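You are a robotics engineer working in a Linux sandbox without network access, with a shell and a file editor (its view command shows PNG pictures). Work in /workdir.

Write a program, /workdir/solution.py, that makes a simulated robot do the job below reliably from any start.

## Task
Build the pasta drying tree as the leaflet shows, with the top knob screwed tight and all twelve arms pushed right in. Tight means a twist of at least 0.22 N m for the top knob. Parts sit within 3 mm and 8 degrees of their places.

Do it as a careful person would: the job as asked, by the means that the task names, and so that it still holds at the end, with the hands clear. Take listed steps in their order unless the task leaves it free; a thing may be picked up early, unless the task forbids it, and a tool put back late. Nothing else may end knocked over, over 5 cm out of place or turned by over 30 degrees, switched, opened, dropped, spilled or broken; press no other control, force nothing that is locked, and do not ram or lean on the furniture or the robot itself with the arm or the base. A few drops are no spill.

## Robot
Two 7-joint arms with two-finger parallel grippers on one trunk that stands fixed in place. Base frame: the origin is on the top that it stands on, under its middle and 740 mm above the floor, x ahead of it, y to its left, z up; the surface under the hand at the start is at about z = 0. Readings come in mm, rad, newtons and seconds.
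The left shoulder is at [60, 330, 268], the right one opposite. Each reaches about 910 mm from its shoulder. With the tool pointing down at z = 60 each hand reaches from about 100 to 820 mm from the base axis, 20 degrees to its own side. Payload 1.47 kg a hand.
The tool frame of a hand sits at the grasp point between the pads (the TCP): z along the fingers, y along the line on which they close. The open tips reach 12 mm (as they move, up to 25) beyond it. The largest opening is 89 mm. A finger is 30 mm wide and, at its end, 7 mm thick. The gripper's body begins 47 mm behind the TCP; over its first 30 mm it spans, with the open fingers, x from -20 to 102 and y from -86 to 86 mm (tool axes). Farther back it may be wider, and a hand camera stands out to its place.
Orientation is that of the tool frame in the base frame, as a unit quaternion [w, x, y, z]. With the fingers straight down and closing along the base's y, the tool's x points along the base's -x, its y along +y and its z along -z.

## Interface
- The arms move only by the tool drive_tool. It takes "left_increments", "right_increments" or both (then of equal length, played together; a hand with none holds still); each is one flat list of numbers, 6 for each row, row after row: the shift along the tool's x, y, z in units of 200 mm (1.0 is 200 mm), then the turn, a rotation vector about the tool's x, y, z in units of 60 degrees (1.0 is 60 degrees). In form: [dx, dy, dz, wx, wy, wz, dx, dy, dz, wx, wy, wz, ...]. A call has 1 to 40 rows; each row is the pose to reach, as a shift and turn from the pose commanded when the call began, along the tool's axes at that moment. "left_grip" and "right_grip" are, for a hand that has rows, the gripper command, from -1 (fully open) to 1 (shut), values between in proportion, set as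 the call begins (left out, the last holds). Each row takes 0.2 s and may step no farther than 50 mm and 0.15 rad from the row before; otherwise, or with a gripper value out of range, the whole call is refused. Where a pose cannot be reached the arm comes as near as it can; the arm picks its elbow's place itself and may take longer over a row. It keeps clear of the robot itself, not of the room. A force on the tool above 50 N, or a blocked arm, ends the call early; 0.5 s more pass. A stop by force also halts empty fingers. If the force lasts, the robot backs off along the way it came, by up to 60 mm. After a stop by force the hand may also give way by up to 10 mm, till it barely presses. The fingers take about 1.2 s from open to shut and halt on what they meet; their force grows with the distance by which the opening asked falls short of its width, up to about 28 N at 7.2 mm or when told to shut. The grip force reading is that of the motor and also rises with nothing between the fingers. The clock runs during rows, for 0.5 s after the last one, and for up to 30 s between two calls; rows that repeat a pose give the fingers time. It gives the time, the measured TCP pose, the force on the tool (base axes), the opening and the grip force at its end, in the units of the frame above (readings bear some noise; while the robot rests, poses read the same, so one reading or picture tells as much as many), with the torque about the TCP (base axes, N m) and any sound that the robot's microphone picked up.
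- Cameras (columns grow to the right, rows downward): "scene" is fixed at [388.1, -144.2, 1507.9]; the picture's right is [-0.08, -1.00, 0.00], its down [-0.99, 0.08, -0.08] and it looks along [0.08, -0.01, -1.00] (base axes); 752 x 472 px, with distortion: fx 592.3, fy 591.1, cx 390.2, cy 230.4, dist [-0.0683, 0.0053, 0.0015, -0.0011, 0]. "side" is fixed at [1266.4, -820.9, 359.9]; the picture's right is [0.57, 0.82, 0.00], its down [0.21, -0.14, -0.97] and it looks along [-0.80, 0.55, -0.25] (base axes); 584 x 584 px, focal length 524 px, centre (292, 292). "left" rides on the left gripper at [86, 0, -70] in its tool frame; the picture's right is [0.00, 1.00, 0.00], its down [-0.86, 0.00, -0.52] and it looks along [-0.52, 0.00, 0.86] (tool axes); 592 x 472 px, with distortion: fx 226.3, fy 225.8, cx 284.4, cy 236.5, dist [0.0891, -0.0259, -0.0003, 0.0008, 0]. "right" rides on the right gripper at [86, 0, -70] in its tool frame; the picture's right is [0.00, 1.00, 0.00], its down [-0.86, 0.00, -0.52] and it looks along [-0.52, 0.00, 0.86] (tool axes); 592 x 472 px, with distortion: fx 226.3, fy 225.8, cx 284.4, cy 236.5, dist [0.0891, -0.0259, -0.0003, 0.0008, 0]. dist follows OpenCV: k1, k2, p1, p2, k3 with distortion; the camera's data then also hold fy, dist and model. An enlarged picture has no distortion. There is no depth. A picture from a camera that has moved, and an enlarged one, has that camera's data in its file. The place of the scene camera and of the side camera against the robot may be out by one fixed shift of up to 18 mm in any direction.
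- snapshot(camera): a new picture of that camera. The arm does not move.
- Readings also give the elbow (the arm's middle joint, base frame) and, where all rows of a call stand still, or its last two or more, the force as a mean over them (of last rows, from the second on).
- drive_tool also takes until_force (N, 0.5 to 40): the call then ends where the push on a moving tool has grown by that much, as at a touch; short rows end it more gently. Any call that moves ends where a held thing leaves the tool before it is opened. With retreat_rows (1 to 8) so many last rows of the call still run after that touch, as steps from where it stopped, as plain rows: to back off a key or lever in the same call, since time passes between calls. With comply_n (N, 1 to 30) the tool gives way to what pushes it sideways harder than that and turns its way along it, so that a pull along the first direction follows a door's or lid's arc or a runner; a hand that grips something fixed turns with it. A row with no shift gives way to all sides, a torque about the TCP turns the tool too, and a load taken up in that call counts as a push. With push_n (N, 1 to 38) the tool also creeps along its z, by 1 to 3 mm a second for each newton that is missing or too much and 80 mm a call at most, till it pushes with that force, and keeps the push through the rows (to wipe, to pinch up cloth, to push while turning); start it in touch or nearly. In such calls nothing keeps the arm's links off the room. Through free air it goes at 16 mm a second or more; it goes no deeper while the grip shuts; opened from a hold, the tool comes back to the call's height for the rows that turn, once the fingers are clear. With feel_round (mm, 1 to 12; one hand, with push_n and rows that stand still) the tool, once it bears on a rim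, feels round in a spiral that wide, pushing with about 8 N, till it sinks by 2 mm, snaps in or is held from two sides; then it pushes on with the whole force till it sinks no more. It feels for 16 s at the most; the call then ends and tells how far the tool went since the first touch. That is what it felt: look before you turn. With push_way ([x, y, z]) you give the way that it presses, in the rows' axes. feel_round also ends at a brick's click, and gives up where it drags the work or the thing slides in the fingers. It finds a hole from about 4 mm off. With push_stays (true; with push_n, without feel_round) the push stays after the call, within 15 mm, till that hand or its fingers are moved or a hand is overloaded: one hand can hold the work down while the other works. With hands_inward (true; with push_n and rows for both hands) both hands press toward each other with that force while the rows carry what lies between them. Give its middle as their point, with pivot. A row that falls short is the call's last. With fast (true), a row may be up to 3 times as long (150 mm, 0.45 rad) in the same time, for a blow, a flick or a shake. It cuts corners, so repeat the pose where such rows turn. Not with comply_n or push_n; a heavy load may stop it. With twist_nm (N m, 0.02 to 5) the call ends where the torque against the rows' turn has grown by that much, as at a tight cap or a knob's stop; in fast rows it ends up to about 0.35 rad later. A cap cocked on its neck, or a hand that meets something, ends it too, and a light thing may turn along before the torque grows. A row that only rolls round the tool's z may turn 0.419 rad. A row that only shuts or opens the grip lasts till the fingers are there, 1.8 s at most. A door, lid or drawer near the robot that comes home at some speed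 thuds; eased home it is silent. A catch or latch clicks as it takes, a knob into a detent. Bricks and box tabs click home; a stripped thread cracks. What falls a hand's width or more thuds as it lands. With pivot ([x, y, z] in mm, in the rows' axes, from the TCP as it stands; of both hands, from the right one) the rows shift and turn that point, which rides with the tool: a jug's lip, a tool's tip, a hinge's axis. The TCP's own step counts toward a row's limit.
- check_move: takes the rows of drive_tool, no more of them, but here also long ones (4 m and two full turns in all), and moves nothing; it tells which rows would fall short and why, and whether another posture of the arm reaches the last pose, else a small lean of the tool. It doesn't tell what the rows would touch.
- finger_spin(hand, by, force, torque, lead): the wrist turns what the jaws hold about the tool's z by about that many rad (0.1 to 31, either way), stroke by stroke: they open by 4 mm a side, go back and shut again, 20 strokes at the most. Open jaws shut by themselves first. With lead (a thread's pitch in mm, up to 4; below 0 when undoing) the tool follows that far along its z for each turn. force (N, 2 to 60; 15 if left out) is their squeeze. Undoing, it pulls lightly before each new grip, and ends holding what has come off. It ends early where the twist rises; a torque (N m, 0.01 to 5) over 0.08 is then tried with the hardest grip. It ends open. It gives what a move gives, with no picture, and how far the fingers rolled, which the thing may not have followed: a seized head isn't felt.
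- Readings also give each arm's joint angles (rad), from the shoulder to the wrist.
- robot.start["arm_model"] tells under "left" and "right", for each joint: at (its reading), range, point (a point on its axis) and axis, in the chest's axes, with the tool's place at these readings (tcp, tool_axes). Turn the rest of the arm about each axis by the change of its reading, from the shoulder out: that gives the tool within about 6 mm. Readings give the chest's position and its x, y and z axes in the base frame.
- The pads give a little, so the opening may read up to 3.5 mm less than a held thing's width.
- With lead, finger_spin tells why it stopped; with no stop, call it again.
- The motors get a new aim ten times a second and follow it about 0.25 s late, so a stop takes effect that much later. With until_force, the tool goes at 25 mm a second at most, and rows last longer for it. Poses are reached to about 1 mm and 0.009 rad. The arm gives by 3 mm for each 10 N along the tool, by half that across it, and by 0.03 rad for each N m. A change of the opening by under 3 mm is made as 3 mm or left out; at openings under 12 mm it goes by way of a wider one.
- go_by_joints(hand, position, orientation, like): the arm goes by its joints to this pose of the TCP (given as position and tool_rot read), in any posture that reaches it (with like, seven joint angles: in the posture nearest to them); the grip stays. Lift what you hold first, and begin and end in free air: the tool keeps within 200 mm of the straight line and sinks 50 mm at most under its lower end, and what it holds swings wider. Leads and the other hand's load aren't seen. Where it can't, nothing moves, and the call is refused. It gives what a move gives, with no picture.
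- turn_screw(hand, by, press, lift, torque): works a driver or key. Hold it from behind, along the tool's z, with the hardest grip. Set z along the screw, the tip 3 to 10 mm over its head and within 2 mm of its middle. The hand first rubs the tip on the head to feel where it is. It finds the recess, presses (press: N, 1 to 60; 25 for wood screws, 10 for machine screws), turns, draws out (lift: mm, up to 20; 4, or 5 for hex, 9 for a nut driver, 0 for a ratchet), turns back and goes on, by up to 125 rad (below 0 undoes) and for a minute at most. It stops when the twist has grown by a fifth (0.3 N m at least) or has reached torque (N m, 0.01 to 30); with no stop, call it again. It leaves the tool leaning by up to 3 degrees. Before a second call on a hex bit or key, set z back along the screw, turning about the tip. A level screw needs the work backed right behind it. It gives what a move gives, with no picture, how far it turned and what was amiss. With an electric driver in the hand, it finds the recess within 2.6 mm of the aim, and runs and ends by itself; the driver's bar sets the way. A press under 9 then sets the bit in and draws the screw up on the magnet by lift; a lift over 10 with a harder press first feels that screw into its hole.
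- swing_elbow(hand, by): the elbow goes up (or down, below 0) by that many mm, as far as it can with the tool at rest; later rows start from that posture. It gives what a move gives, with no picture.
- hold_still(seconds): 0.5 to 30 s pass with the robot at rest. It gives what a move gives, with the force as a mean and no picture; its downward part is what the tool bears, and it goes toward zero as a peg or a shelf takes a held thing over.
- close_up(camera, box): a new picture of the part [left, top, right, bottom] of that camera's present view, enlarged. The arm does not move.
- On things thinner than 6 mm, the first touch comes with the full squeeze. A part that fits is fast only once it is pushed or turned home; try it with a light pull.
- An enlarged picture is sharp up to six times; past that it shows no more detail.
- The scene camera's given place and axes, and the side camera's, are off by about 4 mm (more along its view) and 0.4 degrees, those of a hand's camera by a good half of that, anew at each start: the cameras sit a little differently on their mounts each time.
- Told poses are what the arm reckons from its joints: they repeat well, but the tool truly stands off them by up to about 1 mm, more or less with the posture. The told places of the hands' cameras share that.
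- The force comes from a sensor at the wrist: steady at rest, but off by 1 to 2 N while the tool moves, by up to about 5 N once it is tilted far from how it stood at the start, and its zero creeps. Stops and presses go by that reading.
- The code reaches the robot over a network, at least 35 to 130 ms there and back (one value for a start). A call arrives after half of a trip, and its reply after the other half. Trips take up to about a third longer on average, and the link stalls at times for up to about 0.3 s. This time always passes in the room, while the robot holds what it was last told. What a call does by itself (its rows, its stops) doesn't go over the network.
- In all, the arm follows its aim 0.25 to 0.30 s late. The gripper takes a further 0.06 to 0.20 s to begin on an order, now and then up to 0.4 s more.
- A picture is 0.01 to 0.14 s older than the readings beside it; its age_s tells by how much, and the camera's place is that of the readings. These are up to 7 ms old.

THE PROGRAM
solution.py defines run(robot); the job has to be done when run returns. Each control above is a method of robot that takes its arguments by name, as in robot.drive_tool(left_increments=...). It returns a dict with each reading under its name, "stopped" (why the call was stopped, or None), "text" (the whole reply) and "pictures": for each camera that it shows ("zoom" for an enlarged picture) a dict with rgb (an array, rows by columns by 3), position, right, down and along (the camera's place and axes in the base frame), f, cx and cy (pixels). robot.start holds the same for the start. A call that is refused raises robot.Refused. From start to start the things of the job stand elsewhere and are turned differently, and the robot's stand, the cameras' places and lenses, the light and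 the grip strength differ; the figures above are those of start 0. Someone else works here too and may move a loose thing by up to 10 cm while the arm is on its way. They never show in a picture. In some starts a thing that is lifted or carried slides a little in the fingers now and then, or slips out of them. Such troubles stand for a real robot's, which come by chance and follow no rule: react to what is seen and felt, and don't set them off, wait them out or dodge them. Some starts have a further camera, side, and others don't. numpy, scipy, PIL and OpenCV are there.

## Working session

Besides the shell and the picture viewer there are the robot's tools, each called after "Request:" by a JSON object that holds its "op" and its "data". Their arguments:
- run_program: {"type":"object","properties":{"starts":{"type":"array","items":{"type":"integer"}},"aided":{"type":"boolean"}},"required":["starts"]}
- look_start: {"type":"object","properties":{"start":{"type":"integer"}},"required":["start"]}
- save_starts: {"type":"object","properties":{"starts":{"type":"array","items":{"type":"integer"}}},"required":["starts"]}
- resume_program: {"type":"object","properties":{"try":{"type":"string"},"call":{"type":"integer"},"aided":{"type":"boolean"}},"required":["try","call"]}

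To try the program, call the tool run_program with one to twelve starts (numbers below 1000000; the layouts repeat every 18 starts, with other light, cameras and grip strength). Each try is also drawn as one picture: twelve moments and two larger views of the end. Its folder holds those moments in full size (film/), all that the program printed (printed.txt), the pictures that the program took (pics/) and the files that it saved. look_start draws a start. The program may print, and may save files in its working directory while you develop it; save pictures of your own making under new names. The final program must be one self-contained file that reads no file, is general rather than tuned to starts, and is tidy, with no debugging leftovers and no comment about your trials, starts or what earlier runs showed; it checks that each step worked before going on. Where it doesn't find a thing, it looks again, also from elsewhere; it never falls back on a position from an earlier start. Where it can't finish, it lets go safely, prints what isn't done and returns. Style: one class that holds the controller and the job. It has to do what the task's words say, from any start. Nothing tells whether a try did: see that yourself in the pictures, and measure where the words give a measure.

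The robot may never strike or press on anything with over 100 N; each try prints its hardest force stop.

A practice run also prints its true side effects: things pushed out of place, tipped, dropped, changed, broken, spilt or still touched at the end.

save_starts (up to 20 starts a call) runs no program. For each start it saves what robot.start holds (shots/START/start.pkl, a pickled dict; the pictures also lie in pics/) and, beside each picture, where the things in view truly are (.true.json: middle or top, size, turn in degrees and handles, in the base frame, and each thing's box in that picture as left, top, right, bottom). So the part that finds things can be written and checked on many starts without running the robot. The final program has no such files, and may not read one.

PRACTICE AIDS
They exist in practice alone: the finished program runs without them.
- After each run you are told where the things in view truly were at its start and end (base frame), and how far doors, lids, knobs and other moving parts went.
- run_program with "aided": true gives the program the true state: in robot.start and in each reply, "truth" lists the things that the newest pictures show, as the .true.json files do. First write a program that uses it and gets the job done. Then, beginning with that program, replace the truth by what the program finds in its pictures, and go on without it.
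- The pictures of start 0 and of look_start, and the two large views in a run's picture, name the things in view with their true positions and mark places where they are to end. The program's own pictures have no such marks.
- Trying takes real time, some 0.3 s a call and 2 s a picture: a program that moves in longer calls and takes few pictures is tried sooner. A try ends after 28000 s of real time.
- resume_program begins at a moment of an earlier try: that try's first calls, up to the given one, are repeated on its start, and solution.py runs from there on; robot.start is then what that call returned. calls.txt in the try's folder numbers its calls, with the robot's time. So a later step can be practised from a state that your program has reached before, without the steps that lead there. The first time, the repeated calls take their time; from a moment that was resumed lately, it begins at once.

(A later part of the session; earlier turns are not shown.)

```bash
cd /workdir; cat tmp/t43.py; python3 tmp/t43.py 032_start102 032_start104 032_start97 | cut -c1-330; grep -h "entered\|^.* tap " runs/032_start{97,99,102,104,106,107}/log.txt | cut -c1-120 | head -90
```

```text
import sys,re
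import numpy as np
for s in sys.argv[1:]:
    print('==',s)
    L=open(f'runs/{s}/log.txt').read().split('\n'); cur=None
    for l in L:
        w=l.split()
        if len(w)>3 and w[2]=='face':
            if cur: print(cur)
            cur=f'{w[0]} h{w[3]}:'; taps=0; on=True
        m=re.match(r'(\d+) \d+ {5}(-?\d+) \[(.*?)\] \[(.*?)\] \[(.*?)\]',l)
        if m and cur and on:
            p=np.array(m[3].split(),float); f=np.array(m[5].split(),float)
            if len(p)==6 and int(m[2]) in(10,18,30) and p[2]+p[5]<54: 
                t=f' {p[2]+p[5]:.0f}:{min(f[2],f[5]):.0f}'
                if not cur.endswith(t): cur+=t
        if len(w)>3 and w[2]=='entered':
            cur+=' E'+''.join(x[2] for x in w[3:5] if 'left' in x or 'right' in x).replace('e','l').replace('i','r')
            if w[3]!='[]': on=False
        if len(w)>3 and w[2]=='pressed' and cur: cur+=' P'+w[-3]
    print(cur)
== 032_start102
338 h1: 53:-0 49:-0 47:3 47:7 47:11 46:14 46:17 E 46:-4 46:-3 46:-2 46:2 46:7 46:10 46:14 45:18 45:22 44:24 42:26 32:20 28:20 26:23 26:26 24:27 P23.4
452 h3: 52:0 51:2 47:3 47:8 47:11 46:14 44:16 42:16 41:16 39:17 38:16 37:17 E 37:-4 37:-3 38:-1 38:1 38:5 37:7 37:11 37:16 36:19 34:20 31:20 27:20 27:24 26:28 24:28 P23.41
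578 h5: 52:-0 48:0 46:3 46:7 46:11 44:12 40:13 38:15 35:15 E 35:-3 35:-2 35:3 35:8 34:12 34:16 33:18 31:21 30:24 27:23 24:24 P23.29
694 h6: 52:-0 48:0 47:2 47:8 46:11 46:15 43:16 42:16 39:15 36:16 E 36:-4 37:-3 37:3 36:7 36:12 36:16 36:19 36:22 35:26 28:23 28:27 25:28 23:28 P29.22 P28.03 P27.26 P23.23
867 h8: 53:0 48:0 45:2 45:6 45:10 42:12 38:12 E 38:-6 38:-5 38:-3 38:2 38:6 38:11 38:15 37:17 33:18 31:20 27:20 26:23 25:27 24:28 18:24 P22.62
1066 h10: 52:0 48:0 44:0 42:0 38:1 36:1 Elr E P22.7
== 032_start104
312 h1:
335 h1: 53:-0 49:-0 47:2 47:7 47:12 46:15 45:17 E 45:-5 45:-2 45:2 45:7 45:10 45:14 44:17 41:17 39:19 37:20 36:23 35:26 32:27 28:27 25:27 22:28 P22.68
448 h3: 49:-0 46:3 46:7 46:11 46:15 45:16 45:17 E 44:-4 44:-3 44:-1 44:2 44:7 44:10 44:14 43:17 40:17 36:16 36:21 36:24 33:26 30:28 28:27 25:27 22:27 P21.93
619 h5: 53:-0 52:2 47:3 47:7 47:10 42:11 40:11 37:11 E 37:-4 37:-3 37:-1 37:3 37:8 36:12 35:14 31:14 28:14 28:18 28:22 28:25 26:27 18:21 P22.76
735 h6: 51:3 51:8 51:12 51:18 Er E P22.21
1018 h4: 53:0 49:0 46:3 46:8 46:12 44:13 40:14 37:14 E 37:-4 37:-3 38:3 37:8 37:13 36:17 32:16 28:16 27:20 27:24 21:23 P23.71
1149 h2: 51:2 44:-0 41:0 40:1 37:2 Elr
1342 h2: 54:0 50:0 46:0 44:0 44:3 44:7 44:11 44:16 44:17 Elr E P27.53 P26.83 P26.94 P26.82
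1508 h2: P25.56 P23.24
== 032_start97
327 h1: 54:1 52:3 47:3 47:7 47:11 43:11 42:13 37:14 E 37:-4 37:-3 37:-2 38:4 37:8 37:11 36:13 34:16 32:16 28:16 27:20 27:23 27:27 25:27 23:28 P22.52
437 h11: 54:0 51:1 50:3 45:3 45:8 45:10 45:15 44:16 42:17 42:16 40:16 39:16 37:16 E 37:-3 38:-4 38:-3 37:1 37:5 37:8 37:12 37:15 36:17 35:19 34:23 32:25 30:26 27:25 24:26 P[36.21
559 h9: 53:-0 50:-0 46:1 46:6 46:9 46:13 46:17 E 45:-4 45:-3 46:-3 46:2 46:6 45:10 45:13 45:16 42:17 38:17 34:17 32:18 28:17 26:20 26:24 26:27 18:23 P21.64
656 h10: 54:-0 50:1 45:0 46:6 45:10 45:15 45:17 E 45:-5 45:-4 45:-2 45:3 45:7 45:11 45:15 44:20 41:19 38:20 36:22 33:24 29:24 26:26 23:28 P22.78
766 h8: 49:0 46:0 46:6 46:9 46:14 46:17 E 46:-4 48:-0 46:3 46:7 46:11 45:15 45:19 45:23 44:26 40:24 36:24 34:25 32:26 29:27 27:28 24:28 P21.86
908 h6: 52:-0 51:2 46:3 46:6 46:10 46:13 46:17 E 46:-4 49:-1 49:0 46:2 46:6 46:10 46:15 46:18 43:19 39:20 36:20 36:23 35:26 34:27 30:26 27:28 25:27 22:27 P21.94
341 588 tap 0 0 ['left', 'right'] 58.0 51.54
349 596 entered [] 37.17 [14.07 13.45]
455 732 tap 0 0 ['left', 'right'] 58.0 50.85
470 748 entered [] 37.4 [16.5 16.5]
575 882 tap 0 0 ['left', 'right'] 58.0 49.83
583 891 entered [] 45.52 [17.66 17.06]
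676 1003 tap 0 0 ['left', 'right'] 58.0 50.2
684 1011 entered [] 45.24 [18.17 17.29]
784 1145 tap 0 0 ['left', 'right'] 58.0 48.64
792 1153 entered [] 46.0 [18.4  17.45]
926 1341 tap 0 0 ['left', 'right'] 58.0 52.42
935 1351 entered [] 45.83 [17.49 17.19]
446 727 tap 0 0 ['left', 'right'] 58.0 49.07
454 735 entered [] 47.0 [18.93 18.28]
556 860 tap 0 0 ['left', 'right'] 58.0 48.9
569 873 entered [] 38.69 [17.1  18.21]
668 994 tap 0 0 ['left', 'right'] 58.0 52.56
678 1004 entered [] 36.4 [12.82 14.5 ]
769 1109 tap 0 0 ['left', 'right'] 58.0 51.46
777 1117 entered [] 46.7 [18.66 18.03]
934 1323 tap 0 0 ['left', 'right'] 58.0 52.7
951 1340 entered ['left'] 52.26 [18.66 17.68]
960 1349 tap 0 2.3 ['left'] 53.06 52.11
972 1361 tap 0 -2.3 ['left'] 53.06 52.26
982 1372 tap 2 1.2 ['left'] 53.06 51.96
993 1383 tap -2 1.2 ['left'] 53.06 52.1
1003 1393 tap 0 4.6 ['left'] 53.06 51.3
1012 1403 tap 2 -1.2 ['left'] 53.06 51.74
1025 1416 tap -2 -1.2 ['left'] 53.06 52.05
1034 1425 tap 2 3.5 ['left'] 53.06 45.7
1042 1433 entered [] 44.55 [17.89 18.23]
1170 1596 tap 0 0 ['left', 'right'] 58.0 50.25
1178 1604 entered [] 36.27 [14.43 12.33]
355 591 tap 0 0 ['left', 'right'] 58.0 52.98
364 600 entered [] 45.85 [17.35 17.15]
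469 735 tap 0 0 ['left', 'right'] 58.0 51.94
484 751 entered [] 37.46 [17.4  18.21]
595 893 tap 0 0 ['left', 'right'] 58.0 51.87
606 905 entered [] 35.29 [15.22 15.21]
711 1042 tap 0 0 ['left', 'right'] 58.0 52.43
723 1055 entered [] 36.49 [17.13 15.93]
889 1267 tap 0 0 ['left', 'right'] 58.0 52.92
897 1276 entered [] 37.88 [12.09 11.79]
1086 1572 tap 0 0 ['left', 'right'] 58.0 52.4
1099 1586 entered ['left', 'right'] 36.47 [0.88 0.79]
1111 1600 tap 0 2.3 ['left', 'right'] 41.0 36.4
1114 1603 entered [] 36.4 [10.99  9.39]
351 582 tap 0 0 ['left', 'right'] 58.0 52.84
360 592 entered [] 45.32 [18.17 17.32]
465 726 tap 0 0 ['left', 'right'] 58.0 49.26
475 736 entered [] 44.57 [17.39 17.29]
640 960 tap 0 0 ['left', 'right'] 58.0 52.82
649 968 entered [] 37.13 [10.66 12.3 ]
752 1100 tap 0 0 ['left', 'right'] 58.0 50.75
767 1115 entered ['right'] 50.59 [17.68 17.55]
774 1124 tap 0 2.3 ['right'] 51.39 51.16
784 1134 tap 0 -2.3 ['right'] 51.39 50.53
792 1142 tap 2 1.2 ['right'] 51.39 50.5
802 1153 tap -2 1.2 ['right'] 51.39 50.25
811 1162 tap 0 4.6 ['right'] 51.39 50.71
820 1172 tap 2 -1.2 ['right'] 51.39 50.05
830 1183 tap -2 -1.2 ['right'] 51.39 50.16
841 1194 tap 2 3.5 ['right'] 51.39 50.24
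851 1206 tap -2 3.5 ['right'] 51.39 50.31
860 1215 tap 0 -4.6 ['right'] 51.39 50.41
871 1228 tap 2 -3.5 ['right'] 51.39 50.12
881 1239 tap -2 -3.5 ['right'] 51.39 44.37
888 1246 entered [] 43.86 [18.02 18.16]
1038 1452 tap 0 0 ['left', 'right'] 58.0 52.83
1048 1462 entered [] 37.23 [15.5  14.16]
1167 1625 tap 0 0 ['left', 'right'] 58.0 50.96
1180 1639 entered ['left', 'right'] 36.8 [3.11 1.91]
1188 1647 tap 0 2.3 ['left', 'right'] 41.0 52.49
1216 1677 tap 0 -2.3 ['left', 'right'] 41.0 52.69
1235 1698 tap 2 1.2 ['left', 'right'] 41.0 43.35
1250 1714 tap -2 1.2 ['left', 'right'] 41.0 57.83
1258 1722 tap 0 4.6 ['left', 'right'] 41.0 58.16
1266 1731 tap 2 -1.2 ['left', 'right'] 41.0 57.86
1274 1739 tap -2 -1.2 ['left', 'right'] 41.0 57.84
1282 1748 tap 2 3.5 ['left', 'right'] 41.0 57.7
1290 1756 tap -2 3.5 ['left', 'right'] 41.0 57.7
1298 1764 tap 0 -4.6 ['left', 'right'] 41.0 58.12
1306 1772 tap 2 -3.5 ['left', 'right'] 41.0 58.16
1314 1780 tap -2 -3.5 ['left', 'right'] 41.0 58.02
1322 1789 tap 0 6.9 ['left', 'right'] 41.0 58.08
1330 1797 tap 4 0 ['left', 'right'] 41.0 57.33
1338 1806 tap -4 0 ['left', 'right'] 41.0 57.78
1354 1824 tap 0 0 ['left', 'right'] 58.0 49.91
1370 1840 entered ['left', 'right'] 43.75 [18.42 17.15]
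1378 1848 tap 0 2.3 ['left', 'right'] 44.55 52.94
```

```bash
cd /workdir; cat src/b_geom.py | sed -n 1,90p; cat src/c_room.py; cat dev/mock.py
```

```text
def unit(v):
    v = np.asarray(v, float)
    return v / (np.linalg.norm(v, axis=-1, keepdims=True) + 1e-12)


def pose(p=(0, 0, 0), R=None):
    T = np.eye(4)
    T[:3, 3] = p
    if R is not None:
        T[:3, :3] = R
    return T


def shift(x=0., y=0., z=0.):
    return pose((x, y, z))


def turn(x=0., y=0., z=0.):
    return pose(R=Rotation.from_rotvec((x, y, z)).as_matrix())


def nudge(v):
    """The pose of a shift v[:3] and a rotation vector v[3:]."""
    return shift(*v[:3]) @ turn(*v[3:6])


def offset(T):
    """The shift and the rotation vector of a pose."""
    return np.r_[T[:3, 3], Rotation.from_matrix(T[:3, :3]).as_rotvec()]


def inv(T):
    return pose(-T[:3, :3].T @ T[:3, 3], T[:3, :3].T)


def put(T, points):
    return np.asarray(points, float) @ T[:3, :3].T + T[:3, 3]


def heading(angle):
    return np.array([np.cos(angle), np.sin(angle), 0.])


def bearing(v):
    return np.arctan2(v[1], v[0])


def wrap(angle, period=2 * np.pi):
    return (angle + period / 2) % period - period / 2


def level(origin, axis):
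    """The frame of a rod that starts at origin and runs along axis, with y upward."""
    z = unit(axis)
    x = unit(np.cross(UP, z))
    return pose(origin, np.c_[x, np.cross(z, x), z])


def downward(p, camera_side, lean=0.):
    """A tool pose at p with the fingers down, then leaning toward the side that the camera is on."""
    return pose(p) @ turn(z=camera_side) @ turn(x=np.pi) @ turn(y=lean)


def capsule_gaps(points, capsules):
    """The distance from each point to the nearest of the capsules."""
    a, d = capsules[:, :3], capsules[:, 3:6] - capsules[:, :3]
    length2 = (d * d).sum(1) + 1e-9
    along = points @ d.T - (a * d).sum(1)
    t = np.clip(along / length2, 0, 1)
    square = (points * points).sum(-1)[..., None] - 2 * points @ a.T + (a * a).sum(1) + t * (t * length2 - 2 * along)
    return (np.sqrt(np.maximum(square, 0)) - capsules[:, 6]).min(-1)


def rotations(angles, axis):
    i, j = (axis + 1) % 3, (axis + 2) % 3
    R = np.zeros((len(angles), 3, 3))
    R[:, axis, axis] = 1
    R[:, i, i] = R[:, j, j] = np.cos(angles)
    R[:, j, i] = np.sin(angles)
    R[:, i, j] = -R[:, j, i]
    return R


def link_frames(hand, Q):
    """Origins and axes of the seven links and the tool, for each row of joint angles."""
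    Q = np.atleast_2d(Q) * MIRROR[hand]
    P, R = np.zeros((len(Q), 8, 3)), np.zeros((len(Q), 8, 3, 3))
    p, axes = SHOULDER[hand], np.eye(3)


def stereo(a, b):
    """The points that two pictures, taken side by side, show alike."""
    base = b['eye'][:3, 3] - a['eye'][:3, 3]
    x = unit(base)
    y = unit(np.cross(a['eye'][:3, 2], x))
    focus, width, height, most = 240., 640, 500, 112
    u, v = np.meshgrid(np.arange(width + most, dtype=float), np.arange(height, dtype=float))
    rays = np.dstack([(u - most - width / 2) / focus, (v - height / 2) / focus, np.ones_like(u)]) @ [x, y, np.cross(x, y)]
    views = [sample(cv2.GaussianBlur(p['rgb'], (0, 0), .7), pixels(p, p['eye'][:3, 3] + 100 * rays)) for p in (a, b)]
    apart = cv2.StereoSGBM_create(0, most, 5, P1=600, P2=4000, disp12MaxDiff=1, uniquenessRatio=10, speckleWindowSize=150,
                                  speckleRange=1, mode=cv2.STEREO_SGBM_MODE_SGBM_3WAY).compute(*views) / 16
    grey = [np.float32(view.mean(2)) for view in views]
    first, second = (cv2.Sobel(g, cv2.CV_32F, 1, 0) / 8 for g in (grey[0], sample(grey[1], np.dstack([u - apart, v]))))
    both, power, other = (cv2.blur(p, (7, 7)) for p in (first * second, first ** 2, second ** 2))
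    sure = (apart > 12) & (both > .8 * np.sqrt(np.abs(power * other))) & (power > .3)
    points = a['eye'][:3, 3] + rays[sure] * (focus * np.linalg.norm(base) / apart[sure])[:, None]
    for picture in (a, b):
        wide = dict(picture, blockers=picture['blockers'] * [1, 1, 1, 1.3])
        points = points[in_sight(wide, points + 15 * unit(points - picture['eye'][:3, 3]))]
    return points


def cells_under(points):
    """The index of the map's cells under some points."""
    index = np.rint((points[:, :2] - MAP_CORNER[:2]) / MAP_CELL).astype(int)
    return tuple(np.clip(index, 0, np.subtract(MAP_SHAPE[:2], 1)).T)


def plain_cells(picture, table):
    """The cells of the map in which a picture shows the table's own colour and no sharp edge."""
    tints = np.array([tint(picture, MAP + (x, y, 0)) for x in (-6, -2, 2, 6) for y in (-6, -2, 2, 6)])
    usual = np.abs(tints.mean(0) - np.median(tints[0][table], 0)) < (.45, .15, .15)
    return usual.all(2) & (np.ptp(tints[..., 0], axis=0) < .22)


def cell_counts(points):
    """How many points lie over each cell of the map."""
    bounds = [MAP_CORNER[i] + MAP_CELL * (np.arange(MAP_SHAPE[i] + 1) - .5) for i in (0, 1)]
    return np.histogram2d(points[:, 0], points[:, 1], bounds)[0]


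def hull(cells):
    """The convex hull of some cells of the map."""
    filled = np.zeros(cells.shape, np.uint8)
    if cells.any():
        cv2.fillConvexPoly(filled, cv2.convexHull(np.int32(np.argwhere(cells)[:, ::-1])), 1)
    return filled > 0


def level_cells(points, height, tolerance, least):
    """The cells that belong to wide surfaces at some height."""
    dense = ndimage.uniform_filter(cell_counts(points[np.abs(points[:, 2] - height) < tolerance]), 3) > least
    return large(ndimage.binary_opening(dense, iterations=1), 150)


def large(cells, least):
    groups = ndimage.label(ndimage.binary_dilation(cells, iterations=2))[0]
    return cells & (np.bincount(groups.ravel(), cells.ravel())[groups] >= least)


def solid(cells, points):
    """The groups of cells that have points at several heights, or very many: stray matches float at one height."""
    groups, count = ndimage.label(ndimage.binary_dilation(cells, iterations=2))
    layers = np.histogram2d(groups[cells_under(points)], points[:, 2], [np.arange(count + 2), np.arange(35, 700, 20)])[0]
    return cells & (((layers > 10).sum(1) >= 4) | (layers.sum(1) > 1000))[groups]


def height_map(points, known):
    """The height of what stands taller than the loose parts. A wall may stand wherever no table or floor was seen."""
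    tall = points[(points[:, 2] > 65) & (points[:, 2] < 700)]
    above, below = (ndimage.gaussian_filter(cell_counts(p), 1) for p in (tall, points[np.abs(points[:, 2] - 10) < 30]))
    heights = np.zeros(MAP_SHAPE[:2])
    for z in range(65, 700, 15):
        heights[ndimage.gaussian_filter(cell_counts(tall[tall[:, 2] > z]), 1) > 1.2] = z + 15
    heights *= solid(large((heights > 0) & (above > below), 30), points)
    heights = ndimage.grey_dilation(ndimage.grey_closing(heights, 7), 3)
    seen = hull(level_cells(points, 0, 12, 2) | level_cells(points, FLOOR, 60, 1))
    seen = ndimage.distance_transform_edt(np.pad(seen, 1))[1:-1, 1:-1] > 6.5
    return np.where(hull(seen | known), heights, 2000)
"""mock.py ck... : plays the job kinematically from a checkpoint, to test the planning"""
import sys,io,contextlib,traceback; sys.path.insert(0,'/workdir/dev')
from dv import *
from types import SimpleNamespace as NS
def play(ck,verbose):
    b0,G=builder(ck); g=G.fit.__globals__; Base=G.TreeBuilder; lines=[]; bad=[]
    g['fit']=lambda scene,sigma,search=True:(np.zeros(len(sigma)),np.ones(len(scene(np.zeros(len(sigma))))))
    g['looks_like']=lambda *a:True; g['in_sight']=lambda p,x:np.linalg.norm((x-p['eye'][:3,3])[...,:2],axis=-1)<400
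    g['plain_cells']=lambda p,t:b.bare>=0
    g['find_parts']=lambda p,names,c,r:[(n,T,.9) for n,T in b.true if n in names and np.linalg.norm(G.middle(n,T)[:2]-c[:2])<330]
    class M(Base):
        n=0
        def log(s,*a): lines.append(' '.join(map(str,(s.n,)+tuple(round(float(v),1) if isinstance(v,(float,np.floating)) else v for v in a))))
        def draw(s,*a): pass
        def checkpoint(s,w): s.log('==',w)
        def setq(s,h,q):
            T=G.tool_pose(h,q); x,y,z,w=G.Rotation.from_matrix(T[:3,:3]).as_quat()
            s.now.update({h+'_joint angles':q,h+'_position':T[:3,3],h+'_tool_rot':[w,x,y,z],h+'_force':[0,0,0],h+'_torque':[0,0,0]})
        def call(s,name,**a):
            s.n+=1; assert name=='go_by_joints'; s.setq(a['hand'],np.array(a['like'])); return dict(stopped=None)
        def drive(s,rows,width=None,**o):
            s.n+=1; f=sys._getframe(1); ok=True
            while f.f_code.co_name in('move','go','rise','grip','lower','screw','tare','press','bear_down','<genexpr>'): f=f.f_back
            who=f.f_code.co_name
            for h,P in rows.items():
                if width is not None: s.now[h+'_opening']=min(width,89) if width else G.GRIPS[f.f_locals['name']][0] if who=='take' else dict(turn_tree=58,screw_knob=35.5,aim_pair=12,steady_arm=12).get(who,0)
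                for T in P:
                    Q,there=G.follow(h,s.joints(h)[None],T)
                    if not there[0] or G.joint_room(Q).min()<0: bad.append(f'{s.n} {who} {h} unreachable'); ok=False; break
                    s.setq(h,Q[0])
            for h in rows:
                gap=s.clearance(h,[s.joints(h)],s.standing()[6:],s.as_capsules(G.OTHER[h],s.joints(G.OTHER[h])),0,True)[0]
                if gap<-12:
                    c,r=s.balls(h,s.joints(h)); c=c[0]; k=len(G.ARM_BALLS)
                    parts=dict(other=G.capsule_gaps(c,s.as_capsules(G.OTHER[h],s.joints(G.OTHER[h])))-r,mast=G.capsule_gaps(c,G.MAST)-r,room=np.r_[[99]*5,(G.ndimage.map_coordinates(s.room,((c-G.MAP_CORNER)/10).T,order=1,mode='nearest')-r)[5:]])
                    if len(s.standing()[6:]): parts['tree']=(G.capsule_gaps(c,s.standing()[6:])-r)[:k]
                    w=min(parts,key=lambda n:parts[n][4:].min()); m=f'{who} {h} gap {parts[w][4:].min():.0f} {w} ball {4+parts[w][4:].argmin()}'; s.log('BAD',m)
                    if parts[w][4:].min()<-3 and s.n>getattr(s,'last',0)+12: bad.append(f'{s.n} {m}'); s.last=s.n
            return ok
        def picture(s,h,points=None): return dict(eye=s.tool(h)@G.CAMERA,blockers=np.zeros((0,4)))
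        def chart(s,h,end): s.move({h:end})
        def measure(s,h,part):
            s.forget(part); n=part[0]
            near=[T for m,T in s.true if m==n and np.linalg.norm((G.middle(n,T)-G.middle(*part[:2]))[:2])<25] or [part[1]]*(n=='foot')
            if not near: s.suspect(G.middle(*part[:2]),130); raise RuntimeError('not where it was')
            s.note(n,near[0],2.); return s.loose[-1]
        def take(s,h,part,aw):
            s.true=[t for t in s.true if t[1] is not part[1]]; Base.take(s,h,part,aw)
        def put_away(s,*a):
            Base.put_away(s,*a); s.true.append(s.loose[-1][:2]); s.moved+=1
        def face_pair(s,hole):
            Base.face_pair(s,hole); import os
            if os.environ.get('DROP') and len(s.arms) in (2,6,10) and len(s.arms) not in s.drops:
                s.drops.append(len(s.arms)); rng=s.random; h=G.HANDS[int(rng.random()<.5)]
                while True:
                    u=G.heading(rng.uniform(0,6.3)); c=s.tool(h)[:3,3]*(1,1,0)+np.r_[rng.normal(0,60,2),6]; T=G.level(c-75*u,u)
                    if G.capsule_gaps(s.tree[None,:3,3],G.capsule('arm',T)[None])[0]>85: break
                s.true.append(('arm',T)); s.now[h+'_opening']=0; s.log('DROP',c,np.linalg.norm(c-s.tree[:3,3])); s.still_holds(h)
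        def turn_tree(s,a): s.turns+=1; Base.turn_tree(s,a)
        def press(s,frames,holds,force,floor=0):
            if len(frames)==2 and force>0: s.move({h:frames[h]@G.shift(z=0 if force==4 else 11.5)@G.inv(holds[h]) for h in frames})
            return np.full(len(frames),11.5),np.full(len(frames),force)
        def start_thread(s,h): s.screw(h,s.free_roll(h,1)); s.log("rolls",s.free_roll(h,-1)); return True
        def screw_knob(s): s.tight=True; s.let_go(s.holder('knob'),up=60)
    b=M.__new__(M); b.__dict__.update({k:v for k,v in b0.__dict__.items() if k not in('log','draw')}); b.now=dict(b.now)
    b.drops=[]; b.robot=NS(Refused=KeyError); b.dead_ends=[]; b.passing={}; b.moved=b.turns=0; b.setbacks=0
    s=int(ck.split('start')[1].split('/')[0]); b.true=true_parts(g,s)
    for n,T,c in b.loose:
        if not any(m==n and np.linalg.norm((G.middle(n,T)-G.middle(n,S))[:2])<25 for m,S in b.true) and (n=='knob' or (n=='arm' and c>.8 and sum(m==n for m,_ in b.true)<12)): b.true.append((n,T))
    for n,T in b.true:
        if n=="arm" and not any(m==n and np.linalg.norm((G.middle(n,T)-G.middle(n,S))[:2])<15 for m,S,c in b.loose) and sum(m==n for m,S,c in b.loose)<12: b.loose.append((n,T,.9))
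    for i,(n,T) in enumerate(b.true):
        if n in('post','wand'):
            S=[S for m,S,c in b.loose if m==n]
            if S and S[0][:3,2]@T[:3,2]<0: b.true[i]=(n,T@G.shift(z=G.length(n))@G.turn(y=np.pi))
    g['print']=lambda *a: (lines.append(' '.join(a)),bad.append(' '.join(a)))
    t=time.process_time()
    try: b.build()
    except Exception: bad.append(traceback.format_exc()[-900:])
    open(f'/workdir/tmp/mock{s}.txt','w').write('\n'.join(lines)+'\n')
    print(s,'layout',s%18,'site',None if b.tree is None else b.tree[:2,3].round(),'calls',b.n,'moved',b.moved,'turns',b.turns,'noroute',sum('no route' in l for l in lines),'cpu',round(time.process_time()-t),'|','; '.join(bad[:8] if len(bad)<9 else bad[:7]+bad[-1:]),flush=True)
if __name__=='__main__':
    for ck in sys.argv[1:]: play(ck,0)
```

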